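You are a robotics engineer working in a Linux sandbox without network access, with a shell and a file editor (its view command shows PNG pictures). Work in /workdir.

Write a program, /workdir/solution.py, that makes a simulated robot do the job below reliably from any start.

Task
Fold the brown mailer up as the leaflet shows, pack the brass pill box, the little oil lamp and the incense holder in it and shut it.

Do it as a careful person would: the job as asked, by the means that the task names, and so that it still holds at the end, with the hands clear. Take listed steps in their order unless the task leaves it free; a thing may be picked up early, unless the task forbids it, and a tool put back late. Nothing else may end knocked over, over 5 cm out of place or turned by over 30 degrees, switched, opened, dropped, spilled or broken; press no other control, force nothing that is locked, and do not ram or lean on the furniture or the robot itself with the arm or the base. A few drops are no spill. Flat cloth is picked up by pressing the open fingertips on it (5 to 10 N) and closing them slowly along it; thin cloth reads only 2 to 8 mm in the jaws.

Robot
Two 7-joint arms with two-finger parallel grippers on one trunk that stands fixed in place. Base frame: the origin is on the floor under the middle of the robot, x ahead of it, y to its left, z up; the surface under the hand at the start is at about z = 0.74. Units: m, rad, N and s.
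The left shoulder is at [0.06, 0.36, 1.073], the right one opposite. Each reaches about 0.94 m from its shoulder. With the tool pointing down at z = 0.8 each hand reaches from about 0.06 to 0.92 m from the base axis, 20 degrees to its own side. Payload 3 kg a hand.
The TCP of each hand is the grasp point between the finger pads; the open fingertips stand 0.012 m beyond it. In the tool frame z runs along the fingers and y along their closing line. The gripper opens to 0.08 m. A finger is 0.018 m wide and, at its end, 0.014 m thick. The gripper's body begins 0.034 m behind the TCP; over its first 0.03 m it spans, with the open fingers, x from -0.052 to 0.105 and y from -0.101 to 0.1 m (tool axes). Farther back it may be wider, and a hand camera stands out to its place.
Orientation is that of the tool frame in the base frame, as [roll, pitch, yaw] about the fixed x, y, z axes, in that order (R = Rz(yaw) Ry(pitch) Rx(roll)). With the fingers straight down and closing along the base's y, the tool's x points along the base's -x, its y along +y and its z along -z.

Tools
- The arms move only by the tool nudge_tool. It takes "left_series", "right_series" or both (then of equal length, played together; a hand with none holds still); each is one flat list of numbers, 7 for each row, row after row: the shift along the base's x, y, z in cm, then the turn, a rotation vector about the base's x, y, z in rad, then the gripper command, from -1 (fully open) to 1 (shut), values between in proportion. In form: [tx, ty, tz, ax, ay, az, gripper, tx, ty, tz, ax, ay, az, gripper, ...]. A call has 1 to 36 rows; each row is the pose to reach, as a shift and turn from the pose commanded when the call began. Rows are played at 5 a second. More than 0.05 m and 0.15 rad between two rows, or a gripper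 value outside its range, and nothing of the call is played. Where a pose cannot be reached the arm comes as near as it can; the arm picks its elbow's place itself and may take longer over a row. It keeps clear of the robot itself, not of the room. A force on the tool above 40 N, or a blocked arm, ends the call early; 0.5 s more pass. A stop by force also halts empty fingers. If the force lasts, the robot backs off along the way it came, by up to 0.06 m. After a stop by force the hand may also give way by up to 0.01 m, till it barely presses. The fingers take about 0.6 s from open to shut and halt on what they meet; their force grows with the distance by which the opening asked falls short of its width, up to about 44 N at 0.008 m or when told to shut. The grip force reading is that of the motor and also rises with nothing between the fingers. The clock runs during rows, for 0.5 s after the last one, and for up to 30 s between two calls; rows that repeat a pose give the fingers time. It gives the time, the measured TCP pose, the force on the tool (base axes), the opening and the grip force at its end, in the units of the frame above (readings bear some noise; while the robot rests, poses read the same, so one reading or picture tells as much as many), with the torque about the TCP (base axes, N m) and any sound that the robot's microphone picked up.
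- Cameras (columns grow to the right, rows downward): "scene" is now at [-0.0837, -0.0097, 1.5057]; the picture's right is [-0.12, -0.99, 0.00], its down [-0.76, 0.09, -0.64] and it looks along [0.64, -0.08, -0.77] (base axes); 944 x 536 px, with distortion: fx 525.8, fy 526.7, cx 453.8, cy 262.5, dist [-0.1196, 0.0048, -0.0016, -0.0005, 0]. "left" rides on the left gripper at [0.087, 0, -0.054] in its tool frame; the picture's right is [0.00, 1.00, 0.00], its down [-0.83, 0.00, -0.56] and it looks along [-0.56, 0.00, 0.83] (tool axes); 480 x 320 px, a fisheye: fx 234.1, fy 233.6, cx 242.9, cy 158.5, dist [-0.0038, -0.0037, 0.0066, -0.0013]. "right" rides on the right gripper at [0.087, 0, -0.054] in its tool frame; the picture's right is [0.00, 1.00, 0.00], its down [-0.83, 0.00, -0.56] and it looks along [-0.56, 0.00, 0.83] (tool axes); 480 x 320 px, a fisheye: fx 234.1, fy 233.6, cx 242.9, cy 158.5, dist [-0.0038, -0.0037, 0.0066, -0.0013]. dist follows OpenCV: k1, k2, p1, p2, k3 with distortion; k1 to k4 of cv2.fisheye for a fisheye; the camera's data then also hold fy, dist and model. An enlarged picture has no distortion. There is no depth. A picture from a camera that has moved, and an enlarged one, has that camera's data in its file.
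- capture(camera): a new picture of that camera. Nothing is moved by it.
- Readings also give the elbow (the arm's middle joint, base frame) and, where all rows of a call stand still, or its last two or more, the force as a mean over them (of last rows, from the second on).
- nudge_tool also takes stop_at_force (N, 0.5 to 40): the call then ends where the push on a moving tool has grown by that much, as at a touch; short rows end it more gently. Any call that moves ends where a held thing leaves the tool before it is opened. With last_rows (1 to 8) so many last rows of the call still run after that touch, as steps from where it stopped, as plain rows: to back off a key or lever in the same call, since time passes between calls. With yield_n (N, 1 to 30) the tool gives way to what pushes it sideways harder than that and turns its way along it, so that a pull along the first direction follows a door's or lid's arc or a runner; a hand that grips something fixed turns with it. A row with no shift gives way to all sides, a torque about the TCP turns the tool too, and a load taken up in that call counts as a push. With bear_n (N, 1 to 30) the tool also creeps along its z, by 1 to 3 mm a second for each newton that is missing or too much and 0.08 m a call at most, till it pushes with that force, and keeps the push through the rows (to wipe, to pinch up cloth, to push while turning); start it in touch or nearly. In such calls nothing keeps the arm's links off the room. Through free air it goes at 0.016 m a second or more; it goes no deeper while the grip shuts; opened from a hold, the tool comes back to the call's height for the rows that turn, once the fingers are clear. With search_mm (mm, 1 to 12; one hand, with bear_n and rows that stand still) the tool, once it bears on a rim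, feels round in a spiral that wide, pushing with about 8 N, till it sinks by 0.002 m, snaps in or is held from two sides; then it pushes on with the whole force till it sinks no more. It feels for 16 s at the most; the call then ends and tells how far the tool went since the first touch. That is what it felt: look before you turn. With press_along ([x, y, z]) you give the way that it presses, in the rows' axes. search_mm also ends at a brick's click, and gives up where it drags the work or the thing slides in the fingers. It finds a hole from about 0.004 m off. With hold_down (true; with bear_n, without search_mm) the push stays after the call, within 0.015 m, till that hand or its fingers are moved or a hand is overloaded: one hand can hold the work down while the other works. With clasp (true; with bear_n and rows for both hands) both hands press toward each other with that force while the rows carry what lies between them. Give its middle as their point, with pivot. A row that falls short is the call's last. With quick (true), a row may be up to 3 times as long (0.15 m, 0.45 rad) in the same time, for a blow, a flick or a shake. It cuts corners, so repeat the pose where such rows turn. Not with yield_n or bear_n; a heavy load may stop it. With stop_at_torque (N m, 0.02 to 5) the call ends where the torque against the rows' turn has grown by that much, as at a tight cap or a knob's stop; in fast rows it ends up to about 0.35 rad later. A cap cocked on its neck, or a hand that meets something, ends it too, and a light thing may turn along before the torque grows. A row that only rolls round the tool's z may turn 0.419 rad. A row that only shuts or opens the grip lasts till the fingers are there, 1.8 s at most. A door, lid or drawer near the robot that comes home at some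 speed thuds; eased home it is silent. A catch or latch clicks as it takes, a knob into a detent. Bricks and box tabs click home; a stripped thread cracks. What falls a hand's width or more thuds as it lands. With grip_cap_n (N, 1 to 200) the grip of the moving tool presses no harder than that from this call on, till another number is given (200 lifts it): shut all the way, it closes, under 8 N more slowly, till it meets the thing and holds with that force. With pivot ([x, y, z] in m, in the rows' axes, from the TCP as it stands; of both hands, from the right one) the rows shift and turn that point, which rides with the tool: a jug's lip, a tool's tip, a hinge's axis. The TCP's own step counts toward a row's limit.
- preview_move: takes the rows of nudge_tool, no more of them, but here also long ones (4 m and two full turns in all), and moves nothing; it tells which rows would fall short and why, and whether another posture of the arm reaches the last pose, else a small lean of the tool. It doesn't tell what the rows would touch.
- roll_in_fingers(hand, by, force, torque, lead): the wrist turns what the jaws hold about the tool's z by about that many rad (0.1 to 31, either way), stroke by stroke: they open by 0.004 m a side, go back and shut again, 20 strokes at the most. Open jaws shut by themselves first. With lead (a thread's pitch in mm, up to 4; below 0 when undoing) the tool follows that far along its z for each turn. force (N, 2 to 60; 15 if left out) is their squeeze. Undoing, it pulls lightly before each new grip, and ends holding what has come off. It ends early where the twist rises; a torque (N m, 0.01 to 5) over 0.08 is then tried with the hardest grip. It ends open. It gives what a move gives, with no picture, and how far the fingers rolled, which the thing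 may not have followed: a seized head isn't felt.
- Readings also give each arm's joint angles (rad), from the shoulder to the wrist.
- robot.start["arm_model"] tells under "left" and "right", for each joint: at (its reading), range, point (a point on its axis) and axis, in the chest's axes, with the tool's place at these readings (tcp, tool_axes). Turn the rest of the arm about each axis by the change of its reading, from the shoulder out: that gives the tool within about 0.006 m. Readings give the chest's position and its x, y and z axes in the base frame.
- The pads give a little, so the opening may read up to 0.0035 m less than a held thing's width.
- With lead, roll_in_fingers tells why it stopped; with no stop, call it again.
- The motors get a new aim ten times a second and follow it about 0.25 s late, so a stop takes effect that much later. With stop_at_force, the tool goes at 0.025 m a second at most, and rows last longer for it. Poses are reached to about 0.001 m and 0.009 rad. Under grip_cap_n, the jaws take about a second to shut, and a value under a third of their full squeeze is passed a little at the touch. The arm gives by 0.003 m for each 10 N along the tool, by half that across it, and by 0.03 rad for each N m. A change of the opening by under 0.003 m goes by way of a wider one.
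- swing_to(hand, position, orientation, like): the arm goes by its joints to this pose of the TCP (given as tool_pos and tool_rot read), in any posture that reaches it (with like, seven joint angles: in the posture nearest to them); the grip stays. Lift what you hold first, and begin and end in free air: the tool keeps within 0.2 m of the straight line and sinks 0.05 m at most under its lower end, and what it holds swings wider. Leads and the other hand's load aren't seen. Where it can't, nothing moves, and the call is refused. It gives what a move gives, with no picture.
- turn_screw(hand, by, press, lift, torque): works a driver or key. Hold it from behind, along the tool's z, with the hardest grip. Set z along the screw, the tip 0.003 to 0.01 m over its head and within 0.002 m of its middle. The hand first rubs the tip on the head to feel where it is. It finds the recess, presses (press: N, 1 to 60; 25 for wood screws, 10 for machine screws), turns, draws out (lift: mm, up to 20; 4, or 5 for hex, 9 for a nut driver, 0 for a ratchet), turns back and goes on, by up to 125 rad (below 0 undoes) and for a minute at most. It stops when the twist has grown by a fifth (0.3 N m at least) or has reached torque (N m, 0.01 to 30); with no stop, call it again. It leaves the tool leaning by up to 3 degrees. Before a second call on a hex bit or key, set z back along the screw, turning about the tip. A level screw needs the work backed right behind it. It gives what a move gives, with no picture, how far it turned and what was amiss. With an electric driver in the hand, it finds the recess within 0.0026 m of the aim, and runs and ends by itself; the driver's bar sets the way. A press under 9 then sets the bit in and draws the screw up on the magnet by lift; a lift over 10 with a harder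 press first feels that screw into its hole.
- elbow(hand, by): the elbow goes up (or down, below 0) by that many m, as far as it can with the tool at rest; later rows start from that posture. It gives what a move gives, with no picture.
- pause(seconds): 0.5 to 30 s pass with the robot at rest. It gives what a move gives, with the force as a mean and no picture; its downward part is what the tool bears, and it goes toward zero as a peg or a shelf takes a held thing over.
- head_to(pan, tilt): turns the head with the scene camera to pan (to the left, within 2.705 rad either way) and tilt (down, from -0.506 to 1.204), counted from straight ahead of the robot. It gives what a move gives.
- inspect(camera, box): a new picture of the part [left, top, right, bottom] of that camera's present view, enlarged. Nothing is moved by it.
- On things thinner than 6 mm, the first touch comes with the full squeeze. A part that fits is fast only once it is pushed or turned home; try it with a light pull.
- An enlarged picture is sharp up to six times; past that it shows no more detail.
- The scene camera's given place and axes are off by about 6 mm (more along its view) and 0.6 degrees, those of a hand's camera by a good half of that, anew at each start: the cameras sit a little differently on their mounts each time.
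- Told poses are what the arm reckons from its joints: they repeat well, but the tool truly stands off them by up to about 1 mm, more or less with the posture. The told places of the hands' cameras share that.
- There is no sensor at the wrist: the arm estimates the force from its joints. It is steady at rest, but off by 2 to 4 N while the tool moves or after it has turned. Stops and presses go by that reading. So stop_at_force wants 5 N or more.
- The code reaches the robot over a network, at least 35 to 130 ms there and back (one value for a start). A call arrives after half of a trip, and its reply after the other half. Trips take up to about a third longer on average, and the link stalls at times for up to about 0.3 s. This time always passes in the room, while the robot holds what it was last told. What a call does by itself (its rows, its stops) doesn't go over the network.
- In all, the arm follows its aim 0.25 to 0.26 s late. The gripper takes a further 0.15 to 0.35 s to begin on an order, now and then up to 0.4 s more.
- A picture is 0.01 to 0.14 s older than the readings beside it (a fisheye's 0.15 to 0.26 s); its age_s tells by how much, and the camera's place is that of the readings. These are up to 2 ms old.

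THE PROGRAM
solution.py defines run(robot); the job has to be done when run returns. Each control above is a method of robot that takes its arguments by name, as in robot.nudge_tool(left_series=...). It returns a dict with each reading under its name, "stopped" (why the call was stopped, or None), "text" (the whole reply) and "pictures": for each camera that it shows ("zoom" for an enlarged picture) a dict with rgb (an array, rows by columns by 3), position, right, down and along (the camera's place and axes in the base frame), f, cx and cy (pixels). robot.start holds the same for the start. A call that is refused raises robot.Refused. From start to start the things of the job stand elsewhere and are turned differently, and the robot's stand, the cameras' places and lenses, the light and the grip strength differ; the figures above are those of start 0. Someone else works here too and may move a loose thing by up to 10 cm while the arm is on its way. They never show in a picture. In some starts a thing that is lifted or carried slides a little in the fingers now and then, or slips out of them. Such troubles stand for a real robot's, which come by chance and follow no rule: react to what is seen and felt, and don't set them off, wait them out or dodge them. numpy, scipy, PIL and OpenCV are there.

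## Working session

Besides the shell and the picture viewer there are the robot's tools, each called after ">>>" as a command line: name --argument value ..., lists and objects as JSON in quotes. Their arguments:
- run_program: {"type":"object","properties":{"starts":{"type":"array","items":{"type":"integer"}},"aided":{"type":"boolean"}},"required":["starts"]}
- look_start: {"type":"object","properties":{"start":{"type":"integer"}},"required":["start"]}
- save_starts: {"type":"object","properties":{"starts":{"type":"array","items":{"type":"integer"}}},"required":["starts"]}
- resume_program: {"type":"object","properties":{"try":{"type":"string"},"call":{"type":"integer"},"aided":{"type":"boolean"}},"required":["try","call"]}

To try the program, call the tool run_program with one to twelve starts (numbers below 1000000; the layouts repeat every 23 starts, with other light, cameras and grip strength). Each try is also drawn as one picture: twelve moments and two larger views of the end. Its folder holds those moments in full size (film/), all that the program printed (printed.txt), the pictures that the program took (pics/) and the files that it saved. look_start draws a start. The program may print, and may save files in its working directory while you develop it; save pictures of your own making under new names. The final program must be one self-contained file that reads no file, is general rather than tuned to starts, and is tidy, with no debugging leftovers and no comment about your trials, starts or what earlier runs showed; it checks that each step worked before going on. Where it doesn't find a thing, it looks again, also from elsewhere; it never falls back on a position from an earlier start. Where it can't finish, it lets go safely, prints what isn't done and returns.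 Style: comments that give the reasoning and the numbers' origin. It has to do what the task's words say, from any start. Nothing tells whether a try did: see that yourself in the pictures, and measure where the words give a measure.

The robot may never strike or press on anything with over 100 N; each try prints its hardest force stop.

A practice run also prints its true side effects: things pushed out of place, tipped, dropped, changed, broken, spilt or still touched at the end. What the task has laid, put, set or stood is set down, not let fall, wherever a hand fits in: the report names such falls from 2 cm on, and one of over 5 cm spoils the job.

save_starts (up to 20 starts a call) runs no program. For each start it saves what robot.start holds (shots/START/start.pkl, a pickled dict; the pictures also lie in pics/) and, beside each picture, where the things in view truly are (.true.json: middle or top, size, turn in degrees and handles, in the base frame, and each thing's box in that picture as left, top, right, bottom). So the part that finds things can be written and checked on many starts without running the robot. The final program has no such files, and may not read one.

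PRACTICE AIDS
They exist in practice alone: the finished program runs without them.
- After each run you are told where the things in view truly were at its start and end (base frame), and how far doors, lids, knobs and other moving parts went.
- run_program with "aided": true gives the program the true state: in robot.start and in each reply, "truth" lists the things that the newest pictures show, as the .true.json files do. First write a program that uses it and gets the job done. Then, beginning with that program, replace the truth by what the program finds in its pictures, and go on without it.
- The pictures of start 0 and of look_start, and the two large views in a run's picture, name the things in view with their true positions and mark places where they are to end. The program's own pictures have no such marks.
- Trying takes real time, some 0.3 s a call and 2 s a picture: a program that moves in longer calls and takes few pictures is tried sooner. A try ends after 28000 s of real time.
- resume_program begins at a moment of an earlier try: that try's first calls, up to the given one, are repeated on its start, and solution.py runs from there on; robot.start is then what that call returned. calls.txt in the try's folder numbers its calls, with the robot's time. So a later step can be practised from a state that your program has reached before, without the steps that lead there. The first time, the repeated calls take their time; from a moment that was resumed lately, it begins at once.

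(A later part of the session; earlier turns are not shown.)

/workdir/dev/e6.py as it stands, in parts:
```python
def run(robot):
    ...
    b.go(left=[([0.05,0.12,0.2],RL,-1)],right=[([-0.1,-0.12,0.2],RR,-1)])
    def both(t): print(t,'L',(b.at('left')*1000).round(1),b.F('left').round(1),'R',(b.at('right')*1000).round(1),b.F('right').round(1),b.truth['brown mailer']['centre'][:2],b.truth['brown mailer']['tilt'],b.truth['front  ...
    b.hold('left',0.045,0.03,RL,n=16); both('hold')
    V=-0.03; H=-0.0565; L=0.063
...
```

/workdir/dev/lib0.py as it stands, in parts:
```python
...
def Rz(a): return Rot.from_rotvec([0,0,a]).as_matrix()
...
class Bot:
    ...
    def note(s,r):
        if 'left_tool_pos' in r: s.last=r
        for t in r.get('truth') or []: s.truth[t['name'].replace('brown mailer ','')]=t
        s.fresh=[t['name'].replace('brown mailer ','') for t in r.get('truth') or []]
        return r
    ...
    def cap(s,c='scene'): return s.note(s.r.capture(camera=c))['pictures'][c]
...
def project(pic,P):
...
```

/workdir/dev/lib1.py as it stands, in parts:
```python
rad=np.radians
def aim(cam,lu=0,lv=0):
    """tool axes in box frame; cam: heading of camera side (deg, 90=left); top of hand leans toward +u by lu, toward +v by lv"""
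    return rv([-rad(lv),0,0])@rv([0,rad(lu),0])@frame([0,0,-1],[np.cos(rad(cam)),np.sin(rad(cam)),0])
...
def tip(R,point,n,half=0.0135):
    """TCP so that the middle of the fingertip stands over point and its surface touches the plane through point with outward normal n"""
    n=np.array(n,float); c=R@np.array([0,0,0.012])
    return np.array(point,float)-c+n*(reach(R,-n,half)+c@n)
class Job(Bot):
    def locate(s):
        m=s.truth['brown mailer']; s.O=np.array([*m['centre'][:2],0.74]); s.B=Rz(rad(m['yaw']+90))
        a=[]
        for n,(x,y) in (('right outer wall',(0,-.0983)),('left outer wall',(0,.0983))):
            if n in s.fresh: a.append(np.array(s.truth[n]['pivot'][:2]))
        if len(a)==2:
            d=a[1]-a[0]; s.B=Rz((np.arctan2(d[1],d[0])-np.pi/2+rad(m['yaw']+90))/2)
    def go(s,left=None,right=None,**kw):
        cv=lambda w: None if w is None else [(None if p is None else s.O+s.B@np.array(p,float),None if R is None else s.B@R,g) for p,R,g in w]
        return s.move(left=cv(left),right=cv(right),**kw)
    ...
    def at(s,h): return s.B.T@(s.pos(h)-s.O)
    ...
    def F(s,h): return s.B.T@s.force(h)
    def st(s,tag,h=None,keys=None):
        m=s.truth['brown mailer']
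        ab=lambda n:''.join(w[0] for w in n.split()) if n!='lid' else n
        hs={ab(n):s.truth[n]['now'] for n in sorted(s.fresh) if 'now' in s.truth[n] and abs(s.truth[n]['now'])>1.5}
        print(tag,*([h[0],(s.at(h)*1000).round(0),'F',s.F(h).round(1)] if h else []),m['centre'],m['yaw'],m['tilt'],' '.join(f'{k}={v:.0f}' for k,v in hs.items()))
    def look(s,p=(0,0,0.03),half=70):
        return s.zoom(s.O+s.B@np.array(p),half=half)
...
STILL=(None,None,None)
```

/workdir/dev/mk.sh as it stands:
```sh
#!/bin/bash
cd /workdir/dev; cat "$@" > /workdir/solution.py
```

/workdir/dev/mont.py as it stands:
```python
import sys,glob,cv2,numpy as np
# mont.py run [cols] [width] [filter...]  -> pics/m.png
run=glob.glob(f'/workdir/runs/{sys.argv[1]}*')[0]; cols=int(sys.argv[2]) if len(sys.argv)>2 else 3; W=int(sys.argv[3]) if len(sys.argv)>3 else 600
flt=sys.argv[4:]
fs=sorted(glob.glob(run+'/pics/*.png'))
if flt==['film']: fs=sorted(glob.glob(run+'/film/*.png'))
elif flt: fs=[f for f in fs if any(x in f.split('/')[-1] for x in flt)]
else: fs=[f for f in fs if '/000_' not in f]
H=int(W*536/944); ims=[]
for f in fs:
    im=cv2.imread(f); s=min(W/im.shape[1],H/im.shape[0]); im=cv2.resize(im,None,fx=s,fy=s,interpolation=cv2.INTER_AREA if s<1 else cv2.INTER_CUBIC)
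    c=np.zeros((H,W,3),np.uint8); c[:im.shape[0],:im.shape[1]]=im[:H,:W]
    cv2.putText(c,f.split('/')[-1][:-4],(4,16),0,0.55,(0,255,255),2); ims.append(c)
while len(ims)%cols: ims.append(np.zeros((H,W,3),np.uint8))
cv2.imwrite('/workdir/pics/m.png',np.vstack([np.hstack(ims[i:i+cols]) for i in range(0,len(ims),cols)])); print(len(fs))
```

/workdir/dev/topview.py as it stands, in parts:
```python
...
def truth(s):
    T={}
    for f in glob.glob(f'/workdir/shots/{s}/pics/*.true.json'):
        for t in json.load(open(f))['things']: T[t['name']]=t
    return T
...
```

View /workdir/runs/018_start14/film.png

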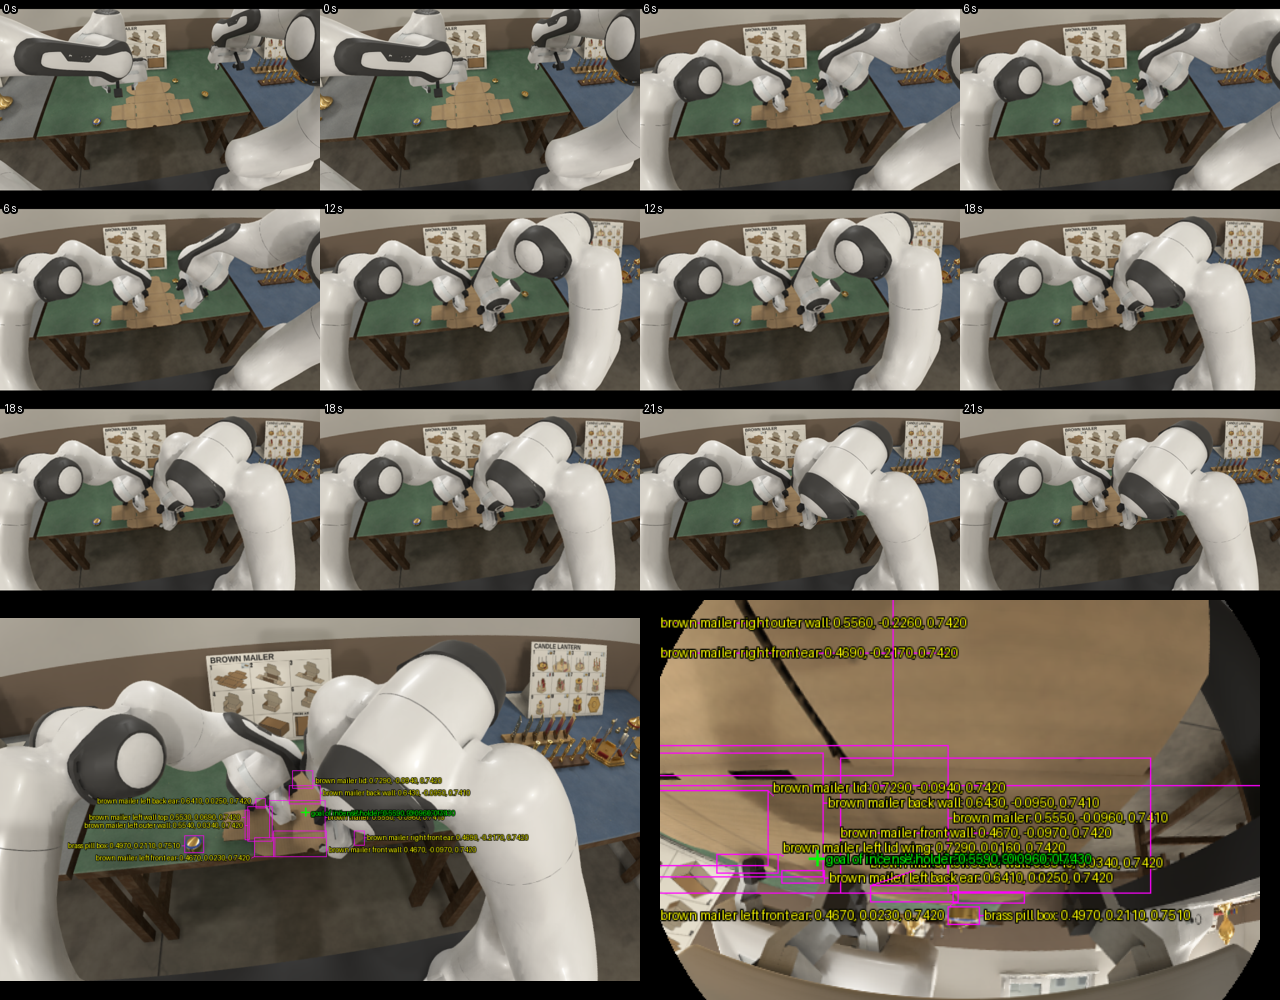

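```bash
cd /workdir/dev; cat kin.py | head -70; python3 - <<'EOF'
import re
s=open('e6.py').read()
s=s.replace("""b.truth['front wall']['now'])
    b.hold""","""b.truth['front wall']['now'],'\\n    ',b.last['left_elbow'],b.last['right_elbow'],b.last['right_joint angles'],b.last['stopped'] and b.last['text'][:500])
    b.hold""",1)
open('e6b.py','w').write(s)
EOF
./mk.sh lib0.py lib1.py e6b.py
```

```text
import pickle, numpy as np
from scipy.spatial.transform import Rotation as Rot
from scipy.optimize import least_squares
M=pickle.load(open('/workdir/shots/9/start.pkl','rb'))['arm_model']
CH=np.array([0,0,1.073])
def rod(a,t):
    K=np.array([[0,-a[2],a[1]],[a[2],0,-a[0]],[-a[1],a[0],0]]); return np.eye(3)+np.sin(t)*K+(1-np.cos(t))*K@K
def fk(h,q):
    m=M[h]; R=np.eye(3); t=np.zeros(3); pts=[]; axs=[]
    for a,p,q0,qi in zip(m['axis'],m['point'],m['at'],q):
        a=np.array(a)/np.linalg.norm(a); p=np.array(p)
        pts.append(R@p+t+CH); axs.append(R@a)
        Ri=rod(a,qi-q0); t=t+R@(p-Ri@p); R=R@Ri
    return R@np.array(m['tcp'])+t+CH, R@np.array(m['tool_axes']).T, np.array(pts), np.array(axs)
def ik(h,p,R,q0=None,iters=60):
    m=M[h]; lo,hi=np.array(m['range']).T; q=np.array(m['at'] if q0 is None else q0,float)
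    for i in range(iters):
        P,Q,pts,axs=fk(h,q); e=np.r_[p-P,0.3*Rot.from_matrix(R@Q.T).as_rotvec()]
        if np.abs(e).max()<1e-4: break
        J=np.r_[np.cross(axs,P-pts).T,0.3*axs.T]; w=np.ones(7)
        for _ in range(3):
            Jw=J*w; dq=w*(Jw.T@np.linalg.solve(Jw@Jw.T+1e-4*np.eye(6),e))
            dq*=min(1,0.2/(np.abs(dq).max()+1e-9))
            bad=((q+dq>hi)&(dq>0))|((q+dq<lo)&(dq<0))
            if not bad.any(): break
            w[bad]=0.0
        q=np.clip(q+dq*min(1,0.3/(np.abs(dq).max()+1e-9)),lo,hi)
    return q,np.abs(e).max(),np.minimum(q-lo,hi-q),pts
```

>>> run_program --starts '[14]' --aided true

```text
start 14: the program ran to its end; ended at 21 s after 13 calls; force stops 0; side effects: mailer is still touched; mailer back is still touched; picture: runs/019_start14/film.png
truly, at the start (base frame, m): brown mailer middle [0.55, -0.095, 0.741], turned -91.0 degrees; brass pill box middle [0.497, 0.211, 0.751], turned 107.0 degrees; brown mailer inside top [0.554, -0.095, 0.743], turned -91.0 degrees; little oil lamp middle [0.605, -0.428, 0.75], turned -88.0 degrees; incense holder middle [0.764, -0.279, 0.751], turned 145.0 degrees; brown mailer right inner wall middle [0.546, -0.294, 0.741], turned to 0.0 degrees (shut 90.0, open 0.0); brown mailer left front ear middle [0.465, 0.027, 0.741], turned to -0.0 degrees (shut 90.0, open 0.0); brown mailer right wall top middle [0.547, -0.259, 0.741], turned to 0.0 degrees (shut 90.0, open 0.0); brown mailer front wall middle [0.462, -0.093, 0.741], turned to -0.0 degrees (shut 90.0, open 0.0); brown mailer left outer wall middle [0.552, 0.035, 0.741], turned to -0.0 degrees (shut 90.0, open 0.0); brown mailer left wall top middle [0.553, 0.07, 0.741], turned to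 0.0 degrees (shut 90.0, open 0.0); brown mailer left inner wall middle [0.553, 0.105, 0.741], turned to 0.0 degrees (shut 90.0, open 0.0); brown mailer right outer wall middle [0.547, -0.224, 0.741], turned to -0.0 degrees (shut 90.0, open 0.0); brown mailer right front ear middle [0.461, -0.213, 0.741], turned to -0.0 degrees (shut 90.0, open 0.0); brown mailer right back ear middle [0.634, -0.216, 0.741], turned to 0.0 degrees (shut 90.0, open 0.0); brown mailer left back ear middle [0.638, 0.024, 0.741], turned to 0.0 degrees (shut 90.0, open 0.0)
truly, at the end (base frame, m): brown mailer middle [0.554, -0.096, 0.741], turned -90.0 degrees; brass pill box middle [0.497, 0.211, 0.751], turned 107.0 degrees; brown mailer inside top [0.558, -0.096, 0.743], turned -90.0 degrees; little oil lamp middle [0.605, -0.428, 0.75], turned -88.0 degrees; incense holder middle [0.764, -0.279, 0.751], turned 145.0 degrees; brown mailer front wall middle [0.466, -0.096, 0.742], turned to 0.1 degrees (shut 90.0, open 0.0); brown mailer back wall middle [0.642, -0.096, 0.741], turned to -0.0 degrees (shut 90.0, open 0.0); brown mailer right front ear middle [0.467, -0.216, 0.742], turned to 0.0 degrees (shut 90.0, open 0.0); brown mailer left back ear middle [0.641, 0.024, 0.742], turned to 0.1 degrees (shut 90.0, open 0.0); brown mailer left outer wall middle [0.554, 0.034, 0.742], turned to 0.0 degrees (shut 90.0, open 0.0); brown mailer right outer wall middle [0.554, -0.226, 0.742], turned to 0.0 degrees (shut 90.0, open 0.0); brown mailer lid middle [0.728, -0.096, 0.742], turned to 0.0 degrees (shut 90.0, open 0.0); brown mailer left wall top middle [0.554, 0.069, 0.742], turned to -0.0 degrees (shut 90.0, open 0.0); brown mailer left lid wing middle [0.729, 0.015, 0.742],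 turned to 0.1 degrees (shut 90.0, open 0.0); brown mailer right wall top middle [0.554, -0.26, 0.742], turned to -0.0 degrees (shut 90.0, open 0.0); brown mailer left front ear middle [0.467, 0.024, 0.742], turned to 0.0 degrees (shut 90.0, open 0.0)
truly, parts that move: brown mailer right inner wall turns from 90 (shut) to 0 (open) degrees: 0 at the start, 0 to 0 on the way, 0 at the end; brown mailer left front ear turns from 90 (shut) to 0 (open) degrees: -0 at the start, -0 to -0 on the way, 0 at the end; brown mailer right wall top turns from 90 (shut) to 0 (open) degrees: 0 at the start, 0 to 0 on the way, -0 at the end; brown mailer front wall turns from 90 (shut) to 0 (open) degrees: -0 at the start, -0 to 0.1 on the way, 0.1 at the end; brown mailer left outer wall turns from 90 (shut) to 0 (open) degrees: -0 at the start, -0 to -0 on the way, 0 at the end; brown mailer left wall top turns from 90 (shut) to 0 (open) degrees: 0 at the start, 0 to 0 on the way, -0 at the end; brown mailer left inner wall turns from 90 (shut) to 0 (open) degrees: 0 at the start, 0 to 0 on the way, -0 at the end; brown mailer right outer wall turns from 90 (shut) to 0 (open) degrees: -0 at the start, -0 to -0 on the way, 0 at the end
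hold L [45.5 35.9 18. ] [-7.   1.7 14.4] R [-100.7 -119.6  200.2] [3.3 2.4 1.2] [0.55, -0.095] 0 0.0 
     [0.312, 0.22, 1.226] [0.0771, -0.3679, 1.3991] [0.457, -0.216, -0.175, 2.742, 0.92, 0.55, -2.037] None
push L [47.  35.8 18.2] [-5.  -0.1 16.6] R [-79.2 -37.5  19.2] [1.6 3.8 1.9] [0.551, -0.095] 0 0.1 
     [0.3129, 0.2201, 1.225] [0.2251, -0.217, 1.3159] [0.833, 0.487, -0.321, 2.393, 1.773, 0.534, -2.655] None
push L [47.3 35.8 18.2] [-4.  -0.4 16.2] R [-78.7 -37.7  19.2] [-0.6  2.5  1.3] [0.552, -0.095] 0 0.1 
     [0.3129, 0.2201, 1.225] [0.216, -0.2019, 1.312] [0.949, 0.51, -0.438, 2.396, 1.784, 0.586, -2.634] None
push L [47.7 35.9 18.1] [-0.7 -1.4 14.2] R [-76.9 -37.6  19.6] [-2.2  3.   3. ] [0.553, -0.096] 0 0.1 
     [0.3129, 0.2201, 1.225] [0.2049, -0.185, 1.307] [1.072, 0.545, -0.562, 2.396, 1.803, 0.649, -2.613] None
push L [48.1 36.1 18.1] [-1.1 -0.8 16.4] R [-75.5 -37.1  19.5] [-2.4  3.3  3.7] [0.554, -0.096] 0 0.1 
     [0.3129, 0.2201, 1.225] [0.194, -0.168, 1.3] [1.18, 0.586, -0.668, 2.398, 1.822, 0.712, -2.592] None
a8 L [48.1 36.1 18.1] [-1.1 -1.1 15.4] R [-74. -37.  28.] [3.6 3.3 2.9] [0.554, -0.096] 0 0.1 
     [0.3129, 0.2201, 1.225] [0.1922, -0.1729, 1.306] [1.185, 0.56, -0.677, 2.405, 1.801, 0.698, -2.578] None
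```

```bash
cd /workdir/runs; for r in 010 011 012; do echo == $r; tail -4 ${r}_start9/printed.txt | cut -c1-250; tail -2 ${r}_start9/calls.txt; done; sed -n '/^def run/,$p' 012_start9/solution.py
```

```text
== 010
STOPPED stopped in row 4 (left hand): the force on the tool passed its limit a
a150 F [-0.5 -0.4 -1.4] [85.8] [0.573, 0.019, 0.742] 0
  back75 F [-1.2 -2.3 -1.5] [54.3] [0.599, 0.026, 0.742] 0
  wait F [-0.6 -1.9  0.2] [54.3] [0.599, 0.026, 0.741] 0
43 135.0 s pause
44 135.1 s capture
== 011
    ~~~~~~^^^^^^^^^^^^^^^^^^^^^^^^^^^^^^^^^^^^^^^^^^^^^^^^^^^^^^^^^^^^^^^^^^^^^^^^
  File "solution.py", line 56, in move
    raise RuntimeError([l[:250] for l in r['text'].split('\n') if 'out of reach' in l or 'joint angles' in l or 'tool_pos' in l])
RuntimeError: ['left_tool_pos: [0.5974, 0.0502, 0.7549]', 'left_joint angles: [0.07, 0.803, 0.45, 1.873, -0.595, 0.599, -2.295]', 'right_tool_pos: [0.4867, -0.0608, 0.7961]', 'right_joint angles: [1.073, 0.473, -0.435, 2.431, -0.229, 0.061, 0.998]', 
12 35.6 s pause
13 40.6 s nudge_tool
== 012
L180 lean30 | R-90 ['-6arm', '-4arm', '-7arm', '-7arm', '-5arm', '-1arm']
L180 lean30 | R180 ['-6arm', '-6arm', '-7arm', '-7arm', '-5arm', '-1arm']
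L180 lean30 | R-90 lean35 ['3arm', 'free', 'free', '5arm', 'free', 'free']
L180 lean30 | R180 leanx-35 ['-4arm', '-6arm', '5arm', 'free', '-30body', '-7arm']
103 32.6 s preview_move
104 32.7 s preview_move
def run(robot):
    b=Bot(robot)
    def T(yaw,lean=(0,0)):
        # yaw: camera direction in degrees (180 = toward robot); lean: top of the hand leans toward +x, +y (deg)
        return rv([-np.radians(lean[1]),np.radians(lean[0]),0])@frame([0,0,-1],[np.cos(np.radians(yaw)),np.sin(np.radians(yaw)),0])
    P=np.array([0.52,0.05,0.93]); first=True
    for ln,RL in (('L90',T(90)),('L180',T(180)),('L90 lean35',T(90,(0,35))),('L180 lean30',T(180,(0,30)))):
        b.move(right=[([0.5,-0.3,1.0],T(180),1)]); b.move(left=[(P,RL,1)])
        for rn,RR in (('R-90',T(-90)),('R180',T(180)),('R-90 lean35',T(-90,(0,-35))),('R180 leanx-35',T(180,(-35,0)))):
            out=[]
            for dx,dz in ((0,0),(0,0.05),(-0.06,0),(-0.1,0.03),(-0.14,0.03),(0.1,0.03)):
                ys=np.arange(-0.3,0.051,0.01); rows=[]
                for y in ys:
                    rows+=[*((P+[dx,y,dz]-b.p['right'])*100),*Rot.from_matrix(RR@b.R['right'].T).as_rotvec(),1]
                r=robot.preview_move(right_series=[float(v) for v in rows])
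                if first: print(r['text'][:700],r.keys()); first=False
                m=re.search(r'rows? (\d+)',r['text'])
                why='arm' if 'other arm' in r['text'] else 'body' if 'body' in r['text'] else '?'
                out.append('%.0f%s'%(ys[int(m.group(1))-1]*100,why) if m else 'free')
            print(ln,'|',rn,out)
```

```bash
cd /workdir/dev
cat > e8.py <<'EOF'
def run(robot):
    b=Job(robot); b.note(robot.capture(camera='scene')); b.last_pic=b.cap(); b.locate()
    RL=aim(90,0,30); RR=aim(-90,0,-30)
    b.go(left=[(b.at('left')+[0,0,0.1],None,None)],right=[(b.at('right')+[-0.02,0,0.1],None,None)])
    b.go(left=[([0.1,0.12,0.2],RL,-1)],right=[([-0.13,-0.12,0.15],RR,1)]); b.locate()
    def both(t): print(t,'L',(b.at('left')*1000).round(1),b.F('left').round(1),'R',(b.at('right')*1000).round(1),b.F('right').round(1),b.truth['brown mailer']['centre'][:2],b.truth['brown mailer']['tilt'],b.truth['front wall']['now'])
    p=tip(RL,[0.125,0.03,0.003],[0,0,1],0.0535)
    b.go(left=[(p+[0,0,0.03],RL,-1),(p+[0,0,0.003],RL,-1),STILL]); both('above')
    b.go(left=[(p+[0,0,-0.004],RL,-1),STILL,STILL],step=0.002); both('press')
    V=-0.03; H=-0.0565; L=0.063
    p0=tip(RR,[H-L-0.0135,V,0.0003],[0,0,1])
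    def arc(a,press):
        d=np.interp(a,[35,80],[0,0.009]); a=rad(a)
        if a<=np.pi/2: e=np.array([L-L*np.cos(a)-0.0015*np.sin(a),0,0.0015+L*np.sin(a)-0.0015*np.cos(a)-d])
        else: e=np.array([L-(L-d)*np.cos(a)-0.0015*np.sin(a),0,0.0015+(L-d)*np.sin(a)-0.0015*np.cos(a)])
        return (p0+e+[press,0,0],None,None)
    b.go(left=[STILL],right=[(arc(40,-0.01)[0]+[0,0,0.05],RR,1),arc(40,-0.01),arc(45,0)]); both('start')
    cur=45
    for t in (100,115,130,145,160,172):
        b.go(left=[STILL],right=[arc(a,0.002) for a in np.linspace(cur,t,20)[1:]]+[STILL]*2); both('a%d'%t)
        b.go(left=[STILL],right=[arc(a,0) for a in np.linspace(t,45,12)[1:]]); b.st(' back'); cur=45
    b.note(robot.pause(seconds=20)); both('wait'); b.look()
EOF
./mk.sh lib0.py lib1.py e8.py
```

```text
(no output)
```

>>> resume_program --try "010_start9" --call 43 --aided true

```text
start 9: the program ran to its end; ended at 216 s after 21 calls; force stops 2, the hardest at 41 N; side effects: mailer back is still touched; mailer lid is still touched; picture: runs/020_start9/film.png
truly, at the start (base frame, m): brown mailer middle [0.574, 0.016, 0.741], turned -95.0 degrees; brass pill box middle [0.748, 0.362, 0.751], turned 105.0 degrees; brown mailer inside top [0.578, 0.016, 0.743], turned -95.0 degrees; little oil lamp middle [0.58, -0.299, 0.75], turned 128.0 degrees; incense holder middle [0.791, -0.204, 0.751], turned 92.0 degrees; brown mailer right inner wall middle [0.557, -0.182, 0.741], turned to 0.0 degrees (shut 90.0, open 0.0); brown mailer left inner wall middle [0.592, 0.215, 0.741], turned to 0.0 degrees (shut 90.0, open 0.0); brown mailer right wall top middle [0.56, -0.148, 0.741], turned to 0.0 degrees (shut 90.0, open 0.0); brown mailer left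 wall top middle [0.589, 0.181, 0.741], turned to 0.0 degrees (shut 90.0, open 0.0); brown mailer right back ear middle [0.65, -0.111, 0.741], turned to 0.0 degrees (shut 90.0, open 0.0); brown mailer right outer wall middle [0.563, -0.113, 0.741], turned to -0.0 degrees (shut 90.0, open 0.0); brown mailer left outer wall middle [0.586, 0.146, 0.741], turned to -0.0 degrees (shut 90.0, open 0.0); brown mailer left back ear middle [0.671, 0.128, 0.741], turned to 0.0 degrees (shut 90.0, open 0.0); brown mailer right lid wing middle [0.739, -0.109, 0.741], turned to 0.0 degrees (shut 90.0, open 0.0); brown mailer left front ear middle [0.498, 0.143, 0.741], turned to -0.0 degrees (shut 90.0, open 0.0); brown mailer right front ear middle [0.477, -0.096, 0.741], turned to -0.0 degrees (shut 90.0, open 0.0)
truly, at the end (base frame, m): brown mailer middle [0.618, 0.027, 0.742], turned -73.0 degrees; brass pill box middle [0.748, 0.362, 0.751], turned 105.0 degrees; brown mailer inside top [0.622, 0.029, 0.743], turned -73.0 degrees; little oil lamp middle [0.58, -0.299, 0.75], turned 128.0 degrees; incense holder middle [0.791, -0.204, 0.751], turned 92.0 degrees; brown mailer back wall middle [0.702, 0.054, 0.741], turned to 0.0 degrees (shut 90.0, open 0.0); brown mailer lid middle [0.784, 0.08, 0.741], turned to 0.0 degrees (shut 90.0, open 0.0); brown mailer front wall middle [0.56, 0.009, 0.772], turned to 81.6 degrees (shut 90.0, open 0.0); brown mailer left back ear middle [0.665, 0.168, 0.742], turned to 0.5 degrees (shut 90.0, open 0.0); brown mailer left lid wing middle [0.752, 0.185, 0.742], turned to 0.2 degrees (shut 90.0, open 0.0); brown mailer right front ear middle [0.594, -0.106, 0.771], turned to -3.8 degrees (shut 90.0, open 0.0); brown mailer left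 outer wall middle [0.579, 0.151, 0.742], turned to 0.0 degrees (shut 90.0, open 0.0); brown mailer tuck flap middle [0.863, 0.104, 0.742], turned to 0.0 degrees (shut 90.0, open 0.0); brown mailer right back ear middle [0.737, -0.061, 0.742], turned to 0.4 degrees (shut 90.0, open 0.0); brown mailer right lid wing middle [0.818, -0.025, 0.742], turned to 0.3 degrees (shut 90.0, open 0.0); brown mailer left front ear middle [0.523, 0.123, 0.771], turned to -2.9 degrees (shut 90.0, open 0.0)
truly, parts that move: brown mailer right inner wall turns from 90 (shut) to 0 (open) degrees: 0 at the start, 0 to 0 on the way, 0 at the end; brown mailer left inner wall turns from 90 (shut) to 0 (open) degrees: 0 at the start, 0 to 0 on the way, -0 at the end; brown mailer right wall top turns from 90 (shut) to 0 (open) degrees: 0 at the start, -0.1 to 0 on the way, -0.1 at the end; brown mailer left wall top turns from 90 (shut) to 0 (open) degrees: 0 at the start, 0 to 0 on the way, -0 at the end; brown mailer right back ear turns from 90 (shut) to 0 (open) degrees: 0 at the start, 0 to 0.4 on the way, 0.4 at the end; brown mailer right outer wall turns from 90 (shut) to 0 (open) degrees: -0 at the start, -0 to 0.3 on the way, 0.3 at the end; brown mailer left outer wall turns from 90 (shut) to 0 (open) degrees: -0 at the start, -0 to 0.1 on the way, 0 at the end; brown mailer left back ear turns from 90 (shut) to 0 (open) degrees: 0 at the start, 0 to 0.5 on the way, 0.5 at the end
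above L [125.2  34.9  20.3] [-0.7  0.3 -1. ] R [-129.8 -120.4  150. ] [-3.8  1.4  1.8] [0.599, 0.026] 0 54.3
press L [125.6  35.1  17.8] [0.1 0.2 7.6] R [-129.8 -120.4  150.1] [-3.6  1.6  1.5] [0.599, 0.026] 0 54.3
start L [125.6  35.1  17.8] [-0.4 -0.   7.8] R [-114.8  -36.    58.5] [-3.5  0.1 -0.1] [0.599, 0.026] 0 54.3
a100 L [125.7  35.1  17.8] [ 0.3 -0.3  6.5] R [-59.9 -36.8  71.6] [-7.1 -1.3  3.2] [0.599, 0.026] 1 100.9
 back [0.599, 0.026, 0.742] -76.0 0 fw=56
a115 L [126.1  35.2  17.8] [ 0.4 -0.2  6.9] R [-46.7 -36.7  66.7] [-7.5  0.3  2.4] [0.6, 0.026] 0 114.9
 back [0.6, 0.026, 0.742] -76.0 0 fw=61
a130 L [126.2  35.3  17.4] [0.6 0.3 6.4] R [-34.3 -36.5  59.2] [-6.5  0.7  3.5] [0.6, 0.026] 0 129.7
 back [0.6, 0.026, 0.742] -76.0 0 fw=68
a145 L [126.5  35.5  17.4] [ 2.  -0.   5.4] R [-25.  -36.9  51.6] [-10.4   1.9   9.3] [0.602, 0.025] 0 139.6
 back [0.602, 0.026, 0.742] -75.0 0 fw=75
SHORT right [ 0.0003 -0.0012  0.0088] 0.006
a160 L [126.4  36.   17.5] [3.7 0.8 5.2] R [-17.8 -37.2  45.4] [-17.4  -0.4  25.2] [0.606, 0.026] 0 144.9
 back [0.605, 0.026, 0.742] -74.0 0 fw=80 lfe=-3 rfe=-4
STOPPED stopped in row 20 (right hand): the force on the tool passed its limit
a172 L [127.2  36.3  17.8] [2.4 1.7 1.9] R [-16.3 -37.1  46.1] [-11.3  -1.6  10.5] [0.615, 0.027] 0 143.3
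 back [0.618, 0.027, 0.742] -73.0 0 fw=82 lfe=-3 rfe=-4
wait L [126.7  36.1  17.7] [0.9 0.6 1.3] R [-116.   -35.3   54.7] [-4.7 -0.   1.6] [0.618, 0.027] 0 81.6
```

```bash
cd /workdir/dev
python3 - <<'EOF'
s=open('e8.py').read()
a=s.index("    for t in (100,115"); z=s.index("    b.note(robot.pause(seconds=20))")
s=s[:a]+"""    for t,n in ((115,0),(115,1),(115,4),(133,0),(133,1),(133,4),(133,8)):
        b.go(left=[STILL],right=[arc(a,0.002) for a in np.linspace(cur,t,20)[1:]]+[STILL]*2)
        for k in range(n): b.go(left=[STILL],right=[STILL]*36)
        both('a%d %d'%(t,n))
        b.go(left=[STILL],right=[arc(a,0) for a in np.linspace(t,45,12)[1:]]); b.st(' back'); cur=45
"""+s[z:]
open('e8.py','w').write(s)
EOF
./mk.sh lib0.py lib1.py e8.py
```

```text
(no output)
```

>>> resume_program --try "010_start9" --call 43 --aided true

```text
start 9: the program ran to its end; ended at 365 s after 41 calls; force stops 0; side effects: mailer back is still touched; mailer lid is still touched; picture: runs/021_start9/film.png
truly, at the start (base frame, m): brown mailer middle [0.574, 0.016, 0.741], turned -95.0 degrees; brass pill box middle [0.748, 0.362, 0.751], turned 105.0 degrees; brown mailer inside top [0.578, 0.016, 0.743], turned -95.0 degrees; little oil lamp middle [0.58, -0.299, 0.75], turned 128.0 degrees; incense holder middle [0.791, -0.204, 0.751], turned 92.0 degrees; brown mailer right inner wall middle [0.557, -0.182, 0.741], turned to 0.0 degrees (shut 90.0, open 0.0); brown mailer left inner wall middle [0.592, 0.215, 0.741], turned to 0.0 degrees (shut 90.0, open 0.0); brown mailer right wall top middle [0.56, -0.148, 0.741], turned to 0.0 degrees (shut 90.0, open 0.0); brown mailer left wall top middle [0.589, 0.181, 0.741], turned to 0.0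 degrees (shut 90.0, open 0.0); brown mailer right back ear middle [0.65, -0.111, 0.741], turned to 0.0 degrees (shut 90.0, open 0.0); brown mailer right outer wall middle [0.563, -0.113, 0.741], turned to -0.0 degrees (shut 90.0, open 0.0); brown mailer left outer wall middle [0.586, 0.146, 0.741], turned to -0.0 degrees (shut 90.0, open 0.0); brown mailer left back ear middle [0.671, 0.128, 0.741], turned to 0.0 degrees (shut 90.0, open 0.0); brown mailer right lid wing middle [0.739, -0.109, 0.741], turned to 0.0 degrees (shut 90.0, open 0.0); brown mailer left front ear middle [0.498, 0.143, 0.741], turned to -0.0 degrees (shut 90.0, open 0.0); brown mailer right front ear middle [0.477, -0.096, 0.741], turned to -0.0 degrees (shut 90.0, open 0.0)
truly, at the end (base frame, m): brown mailer middle [0.601, 0.025, 0.742], turned -75.0 degrees; brass pill box middle [0.748, 0.362, 0.751], turned 105.0 degrees; brown mailer inside top [0.605, 0.026, 0.743], turned -75.0 degrees; brown mailer back wall middle [0.686, 0.048, 0.741], turned to 0.1 degrees (shut 90.0, open 0.0); brown mailer lid middle [0.77, 0.069, 0.741], turned to 0.0 degrees (shut 90.0, open 0.0); brown mailer front wall middle [0.54, 0.009, 0.772], turned to 78.2 degrees (shut 90.0, open 0.0); brown mailer left lid wing middle [0.742, 0.176, 0.742], turned to 0.1 degrees (shut 90.0, open 0.0); brown mailer left back ear middle [0.654, 0.163, 0.742], turned to 0.1 degrees (shut 90.0, open 0.0); brown mailer right front ear middle [0.571, -0.107, 0.771], turned to 0.0 degrees (shut 90.0, open 0.0); brown mailer tuck flap middle [0.85, 0.09, 0.741], turned to 0.0 degrees (shut 90.0, open 0.0); brown mailer left outer wall middle [0.568, 0.151, 0.742], turned to 0.0 degrees (shut 90.0, open 0.0); brown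 mailer right outer wall middle [0.634, -0.1, 0.742], turned to 0.0 degrees (shut 90.0, open 0.0); brown mailer left front ear middle [0.51, 0.125, 0.771], turned to 0.0 degrees (shut 90.0, open 0.0); brown mailer left wall top middle [0.559, 0.185, 0.742], turned to -0.0 degrees (shut 90.0, open 0.0); brown mailer left inner wall middle [0.551, 0.218, 0.742], turned to -0.0 degrees (shut 90.0, open 0.0); leaflet middle [1.012, 0.021, 0.873], turned -93.0 degrees
truly, parts that move: brown mailer right inner wall turns from 90 (shut) to 0 (open) degrees: 0 at the start, 0 to 0 on the way, 0 at the end; brown mailer left inner wall turns from 90 (shut) to 0 (open) degrees: 0 at the start, 0 to 0 on the way, -0 at the end; brown mailer right wall top turns from 90 (shut) to 0 (open) degrees: 0 at the start, 0 to 0 on the way, 0 at the end; brown mailer left wall top turns from 90 (shut) to 0 (open) degrees: 0 at the start, 0 to 0 on the way, -0 at the end; brown mailer right back ear turns from 90 (shut) to 0 (open) degrees: 0 at the start, 0 to 0.1 on the way, 0.1 at the end; brown mailer right outer wall turns from 90 (shut) to 0 (open) degrees: -0 at the start, -0 to -0 on the way, 0 at the end; brown mailer left outer wall turns from 90 (shut) to 0 (open) degrees: -0 at the start, -0 to -0 on the way, 0 at the end; brown mailer left back ear turns from 90 (shut) to 0 (open) degrees: 0 at the start, 0 to 0.1 on the way, 0.1 at the end
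above L [124.9  34.8  20.3] [-0.9 -0.1 -0.3] R [-129.9 -120.7  150. ] [-3.3  1.1  1.5] [0.599, 0.026] 0 54.3
press L [125.6  35.   17.8] [-0.7  0.1  7.4] R [-130.  -120.5  150.1] [-3.4  1.7  1. ] [0.599, 0.026] 0 54.3
start L [125.6  35.   17.8] [-1.1  0.3  7.5] R [-115.3  -36.6   58.2] [-4.   0.6 -0.1] [0.599, 0.026] 0 54.3
a115 0 L [125.9  35.1  17.8] [-0.8 -0.7  6.5] R [-47.  -36.9  67.1] [-6.8 -0.3  3.3] [0.599, 0.026] 0 114.7
 back [0.599, 0.026, 0.742] -76.0 0 fw=60
a115 1 L [125.9  35.1  17.8] [-0.5 -0.9  7.1] R [-47.1 -36.7  67.1] [-7.5  0.9  2.2] [0.6, 0.026] 0 114.1
 back [0.6, 0.026, 0.742] -76.0 0 fw=66
a115 4 L [126.   35.   17.8] [ 0.3 -1.   6.3] R [-46.5 -36.4  66.7] [-6.8  1.8  2.5] [0.6, 0.026] 0 114.9
 back [0.6, 0.026, 0.742] -76.0 0 fw=68
a133 0 L [126.2  35.   17.8] [ 0.8 -1.3  6.1] R [-32.7 -36.6  57.6] [-5.6  0.9  2. ] [0.6, 0.026] 0 131.9
 back [0.6, 0.026, 0.742] -76.0 0 fw=72
a133 1 L [126.2  35.   17.8] [ 1.  -1.5  5.6] R [-32.2 -36.5  58. ] [-6.5  2.   1.9] [0.601, 0.025] 0 131.8
 back [0.601, 0.025, 0.742] -75.0 0 fw=78
a133 4 L [126.2  35.   17.8] [ 1.7 -2.4  5.3] R [-32.6 -36.4  57.9] [-5.8  0.9  2.8] [0.601, 0.025] 0 131.4
 back [0.601, 0.025, 0.742] -75.0 0 fw=78
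a133 8 L [126.2  35.   17.8] [ 1.7 -2.3  4.4] R [-32.2 -36.3  57.8] [-6.   2.   3.1] [0.601, 0.025] 0 131.9
 back [0.601, 0.025, 0.742] -75.0 0 fw=78
wait L [126.2  35.   17.8] [ 1.4 -2.2  5.1] R [-115.3  -36.2   58.6] [-3.   1.4  2.6] [0.601, 0.025] 0 78.2
```

```bash
cd /workdir/dev
cat topview.py; python3 -c "
import json;t=json.load(open('/workdir/shots/9/pics/000_scene.true.json'))
t=t if isinstance(t,list) else t.get('things',t)
for x in t[:40]: print({k:v for k,v in x.items() if k!='box'})
" | cut -c1-330 | head -24; ls /workdir/runs/003_start9/pics /workdir/runs/004_start9/pics | grep png | tr '\n' ' '
```

```text
import sys; sys.path.insert(0,'/workdir/dev')
from lib0 import *
import pickle,glob
def truth(s):
    T={}
    for f in glob.glob(f'/workdir/shots/{s}/pics/*.true.json'):
        for t in json.load(open(f))['things']: T[t['name']]=t
    return T
def top(pic,z=0.74,res=0.004,x0=0.2,x1=1.15,y0=-0.7,y1=0.7):
    X,Y=np.meshgrid(np.arange(x1,x0,-res),np.arange(y1,y0,-res),indexing='ij')
    uv=project(pic,np.c_[X.ravel(),Y.ravel(),np.full(X.size,z)]).astype(np.float32).reshape(*X.shape,2)
    return cv2.remap(pic['rgb'],uv[...,0],uv[...,1],cv2.INTER_LINEAR)
if __name__=='__main__':
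    ims=[]
    for s in range(23):
        d=pickle.load(open(f'/workdir/shots/{s}/start.pkl','rb'))
        im=top(d['pictures']['scene'],res=0.0045)[...,::-1].copy(); cv2.putText(im,str(s),(3,15),0,0.55,(0,255,255),2); ims.append(im)
    ims.append(ims[0]*0)
    cv2.imwrite('/workdir/pics/m.png',np.vstack([np.hstack(ims[i*6:i*6+6]) for i in range(4)]))
{'name': 'brown mailer', 'centre': [0.574, 0.016, 0.741], 'size': [0.196, 0.113, 0.003], 'yaw': -95.0, 'tilt': 0, 'foot_top_z': [0.74, 0.743]}
{'name': 'brass pill box', 'centre': [0.748, 0.362, 0.751], 'size': [0.045, 0.045, 0.023], 'yaw': 105.0, 'tilt': 0, 'foot_top_z': [0.74, 0.763]}
{'name': 'brown mailer inside', 'top': [0.578, 0.016, 0.743], 'size': [0.152, 0.086], 'yaw': -95.0}
{'name': 'little oil lamp', 'centre': [0.58, -0.299, 0.75], 'size': [0.042, 0.048, 0.021], 'yaw': 128.0, 'tilt': 0, 'foot_top_z': [0.74, 0.761]}
{'name': 'incense holder', 'centre': [0.791, -0.204, 0.751], 'size': [0.04, 0.04, 0.022], 'yaw': 92.0, 'tilt': 0, 'foot_top_z': [0.74, 0.762]}
{'name': 'brown mailer right inner wall', 'centre': [0.557, -0.182, 0.741], 'handles': [[0.555, -0.205, 0.741]], 'moves': 'turns', 'axis': [-1.0, 0.09, 0.0], 'pivot': [0.56, -0.151, 0.741], 'now': 0.0, 'shut_open': [90.0, 0.0]}
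{'name': 'brown mailer left inner wall', 'centre': [0.592, 0.215, 0.741], 'handles': [[0.594, 0.238, 0.741]], 'moves': 'turns', 'axis': [1.0, -0.09, 0.0], 'pivot': [0.589, 0.184, 0.741], 'now': 0.0, 'shut_open': [90.0, 0.0]}
{'name': 'brown mailer right wall top', 'centre': [0.56, -0.148, 0.741], 'moves': 'turns', 'axis': [-1.0, 0.09, 0.0], 'pivot': [0.56, -0.144, 0.741], 'now': 0.0, 'shut_open': [90.0, 0.0]}
{'name': 'brown mailer left wall top', 'centre': [0.589, 0.181, 0.741], 'moves': 'turns', 'axis': [1.0, -0.09, 0.0], 'pivot': [0.588, 0.177, 0.741], 'now': 0.0, 'shut_open': [90.0, 0.0]}
{'name': 'brown mailer right back ear', 'centre': [0.65, -0.111, 0.741], 'handles': [[0.645, -0.13, 0.741]], 'moves': 'turns', 'axis': [-1.0, 0.09, 0.0], 'pivot': [0.654, -0.086, 0.741], 'now': 0.0, 'shut_open': [90.0, 0.0]}
{'name': 'brown mailer right outer wall', 'centre': [0.563, -0.113, 0.741], 'moves': 'turns', 'axis': [-1.0, 0.09, 0.0], 'pivot': [0.566, -0.081, 0.741], 'now': -0.0, 'shut_open': [90.0, 0.0]}
{'name': 'brown mailer left outer wall', 'centre': [0.586, 0.146, 0.741], 'moves': 'turns', 'axis': [1.0, -0.09, 0.0], 'pivot': [0.583, 0.114, 0.741], 'now': -0.0, 'shut_open': [90.0, 0.0]}
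{'name': 'brown mailer left back ear', 'centre': [0.671, 0.128, 0.741], 'handles': [[0.669, 0.148, 0.741]], 'moves': 'turns', 'axis': [1.0, -0.09, 0.0], 'pivot': [0.671, 0.103, 0.741], 'now': 0.0, 'shut_open': [90.0, 0.0]}
{'name': 'brown mailer right lid wing', 'centre': [0.739, -0.109, 0.741], 'handles': [[0.748, -0.132, 0.741]], 'moves': 'turns', 'axis': [-1.0, 0.09, 0.0], 'pivot': [0.739, -0.085, 0.741], 'now': 0.0, 'shut_open': [90.0, 0.0]}
{'name': 'brown mailer left front ear', 'centre': [0.498, 0.143, 0.741], 'handles': [[0.504, 0.163, 0.741]], 'moves': 'turns', 'axis': [1.0, -0.09, 0.0], 'pivot': [0.494, 0.119, 0.741], 'now': -0.0, 'shut_open': [90.0, 0.0]}
{'name': 'brown mailer right front ear', 'centre': [0.477, -0.096, 0.741], 'handles': [[0.48, -0.115, 0.741]], 'moves': 'turns', 'axis': [-1.0, 0.09, 0.0], 'pivot': [0.478, -0.07, 0.741], 'now': -0.0, 'shut_open': [90.0, 0.0]}
000_left.png 000_right.png 000_scene.png 001_zoom.png 002_zoom.png 003_zoom.png 004_zoom.png 005_zoom.png 006_zoom.png 007_zoom.png 008_zoom.png 010_left.png 000_left.png 000_right.png 000_scene.png 004_scene.png 005_zoom.png 006_zoom.png 008_zoom.png 009_right.png 012_scene.png 013_zoom.png 014_zoom.png 
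```

```bash
cd /workdir/dev; cat > outl.py <<'EOF'
import sys; sys.path.insert(0,'/workdir/dev')
from lib0 import *
def load(f):
    d=json.load(open(f[:-4]+'.json')); d['rgb']=cv2.imread(f)[...,::-1].copy(); return d
if __name__=='__main__':
    ims=[]
    for f in sys.argv[1:]:
        pic=load(f); O=np.array([0.574,0.016,0.743]); B=Rz(np.radians(-5.1))
        U,V=np.meshgrid(np.arange(0.31,-0.14,-0.0007),np.arange(0.26,-0.26,-0.0007),indexing='ij')
        P=O+np.c_[U.ravel(),V.ravel(),0*U.ravel()]@B.T
        uv=project(pic,P).astype(np.float32).reshape(*U.shape,2)
        im=cv2.remap(pic['rgb'],uv[...,0],uv[...,1],cv2.INTER_CUBIC)[...,::-1].copy()
        for k in range(-5,7):
            r=int((0.31-k*0.05)/0.0007); c=int((0.26-k*0.05)/0.0007)
            cv2.line(im,(0,r),(12,r),(0,255,255),1); cv2.line(im,(c,0),(c,12),(0,255,255),1)
            cv2.putText(im,str(k*50),(14,r+4),0,0.4,(0,255,255),1); cv2.putText(im,str(k*50),(c-10,24),0,0.4,(0,255,255),1)
        ims.append(im)
    cv2.imwrite('/workdir/pics/m.png',np.hstack(ims))
EOF
python3 outl.py ../runs/003_start9/pics/001_zoom.png ../runs/004_start9/pics/004_scene.png; python3 mont.py 003 4 400 zoom >/dev/null; cp ../pics/m.png ../pics/m2.png;  python3 outl.py ../runs/004_start9/pics/005_zoom.png ../runs/004_start9/pics/004_scene.png
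```

```text
(no output)
```

View /workdir/pics/m.png

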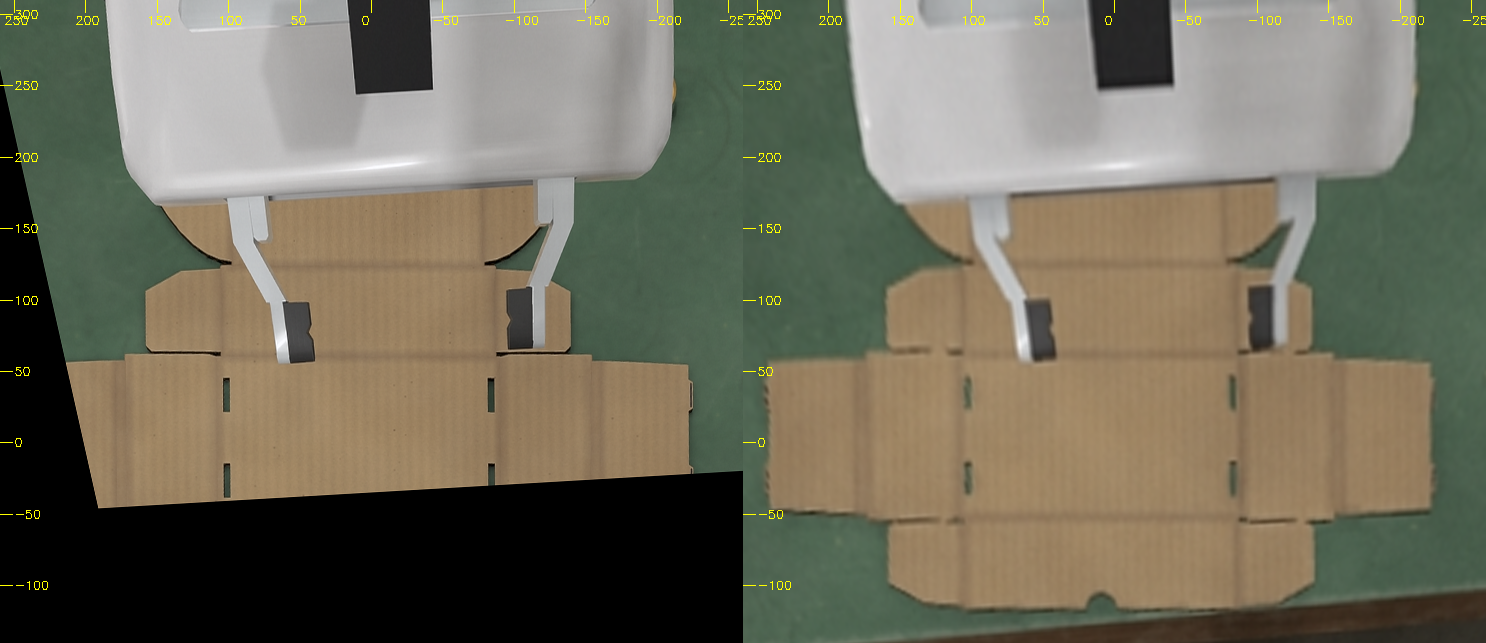

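View /workdir/pics/m2.png

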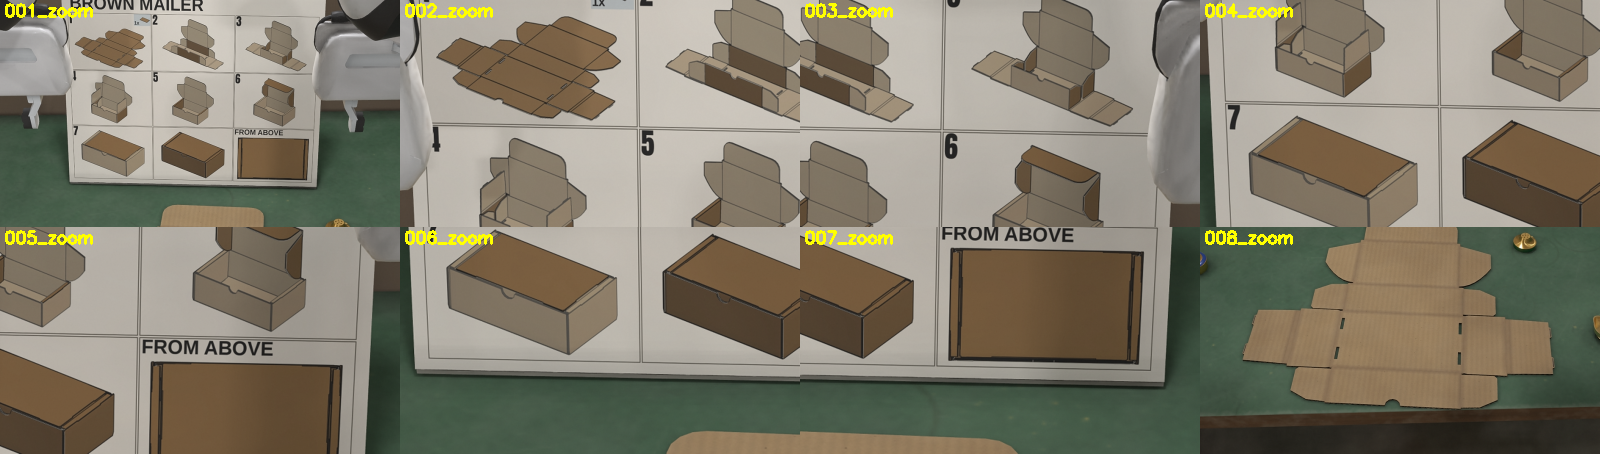

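```bash
cd /workdir/dev; python3 outl.py ../runs/003_start9/pics/008_zoom.png ../runs/003_start9/pics/000_scene.png; cp ../pics/m.png ../pics/m2.png; python3 topview.py
```

```text
(no output)
```

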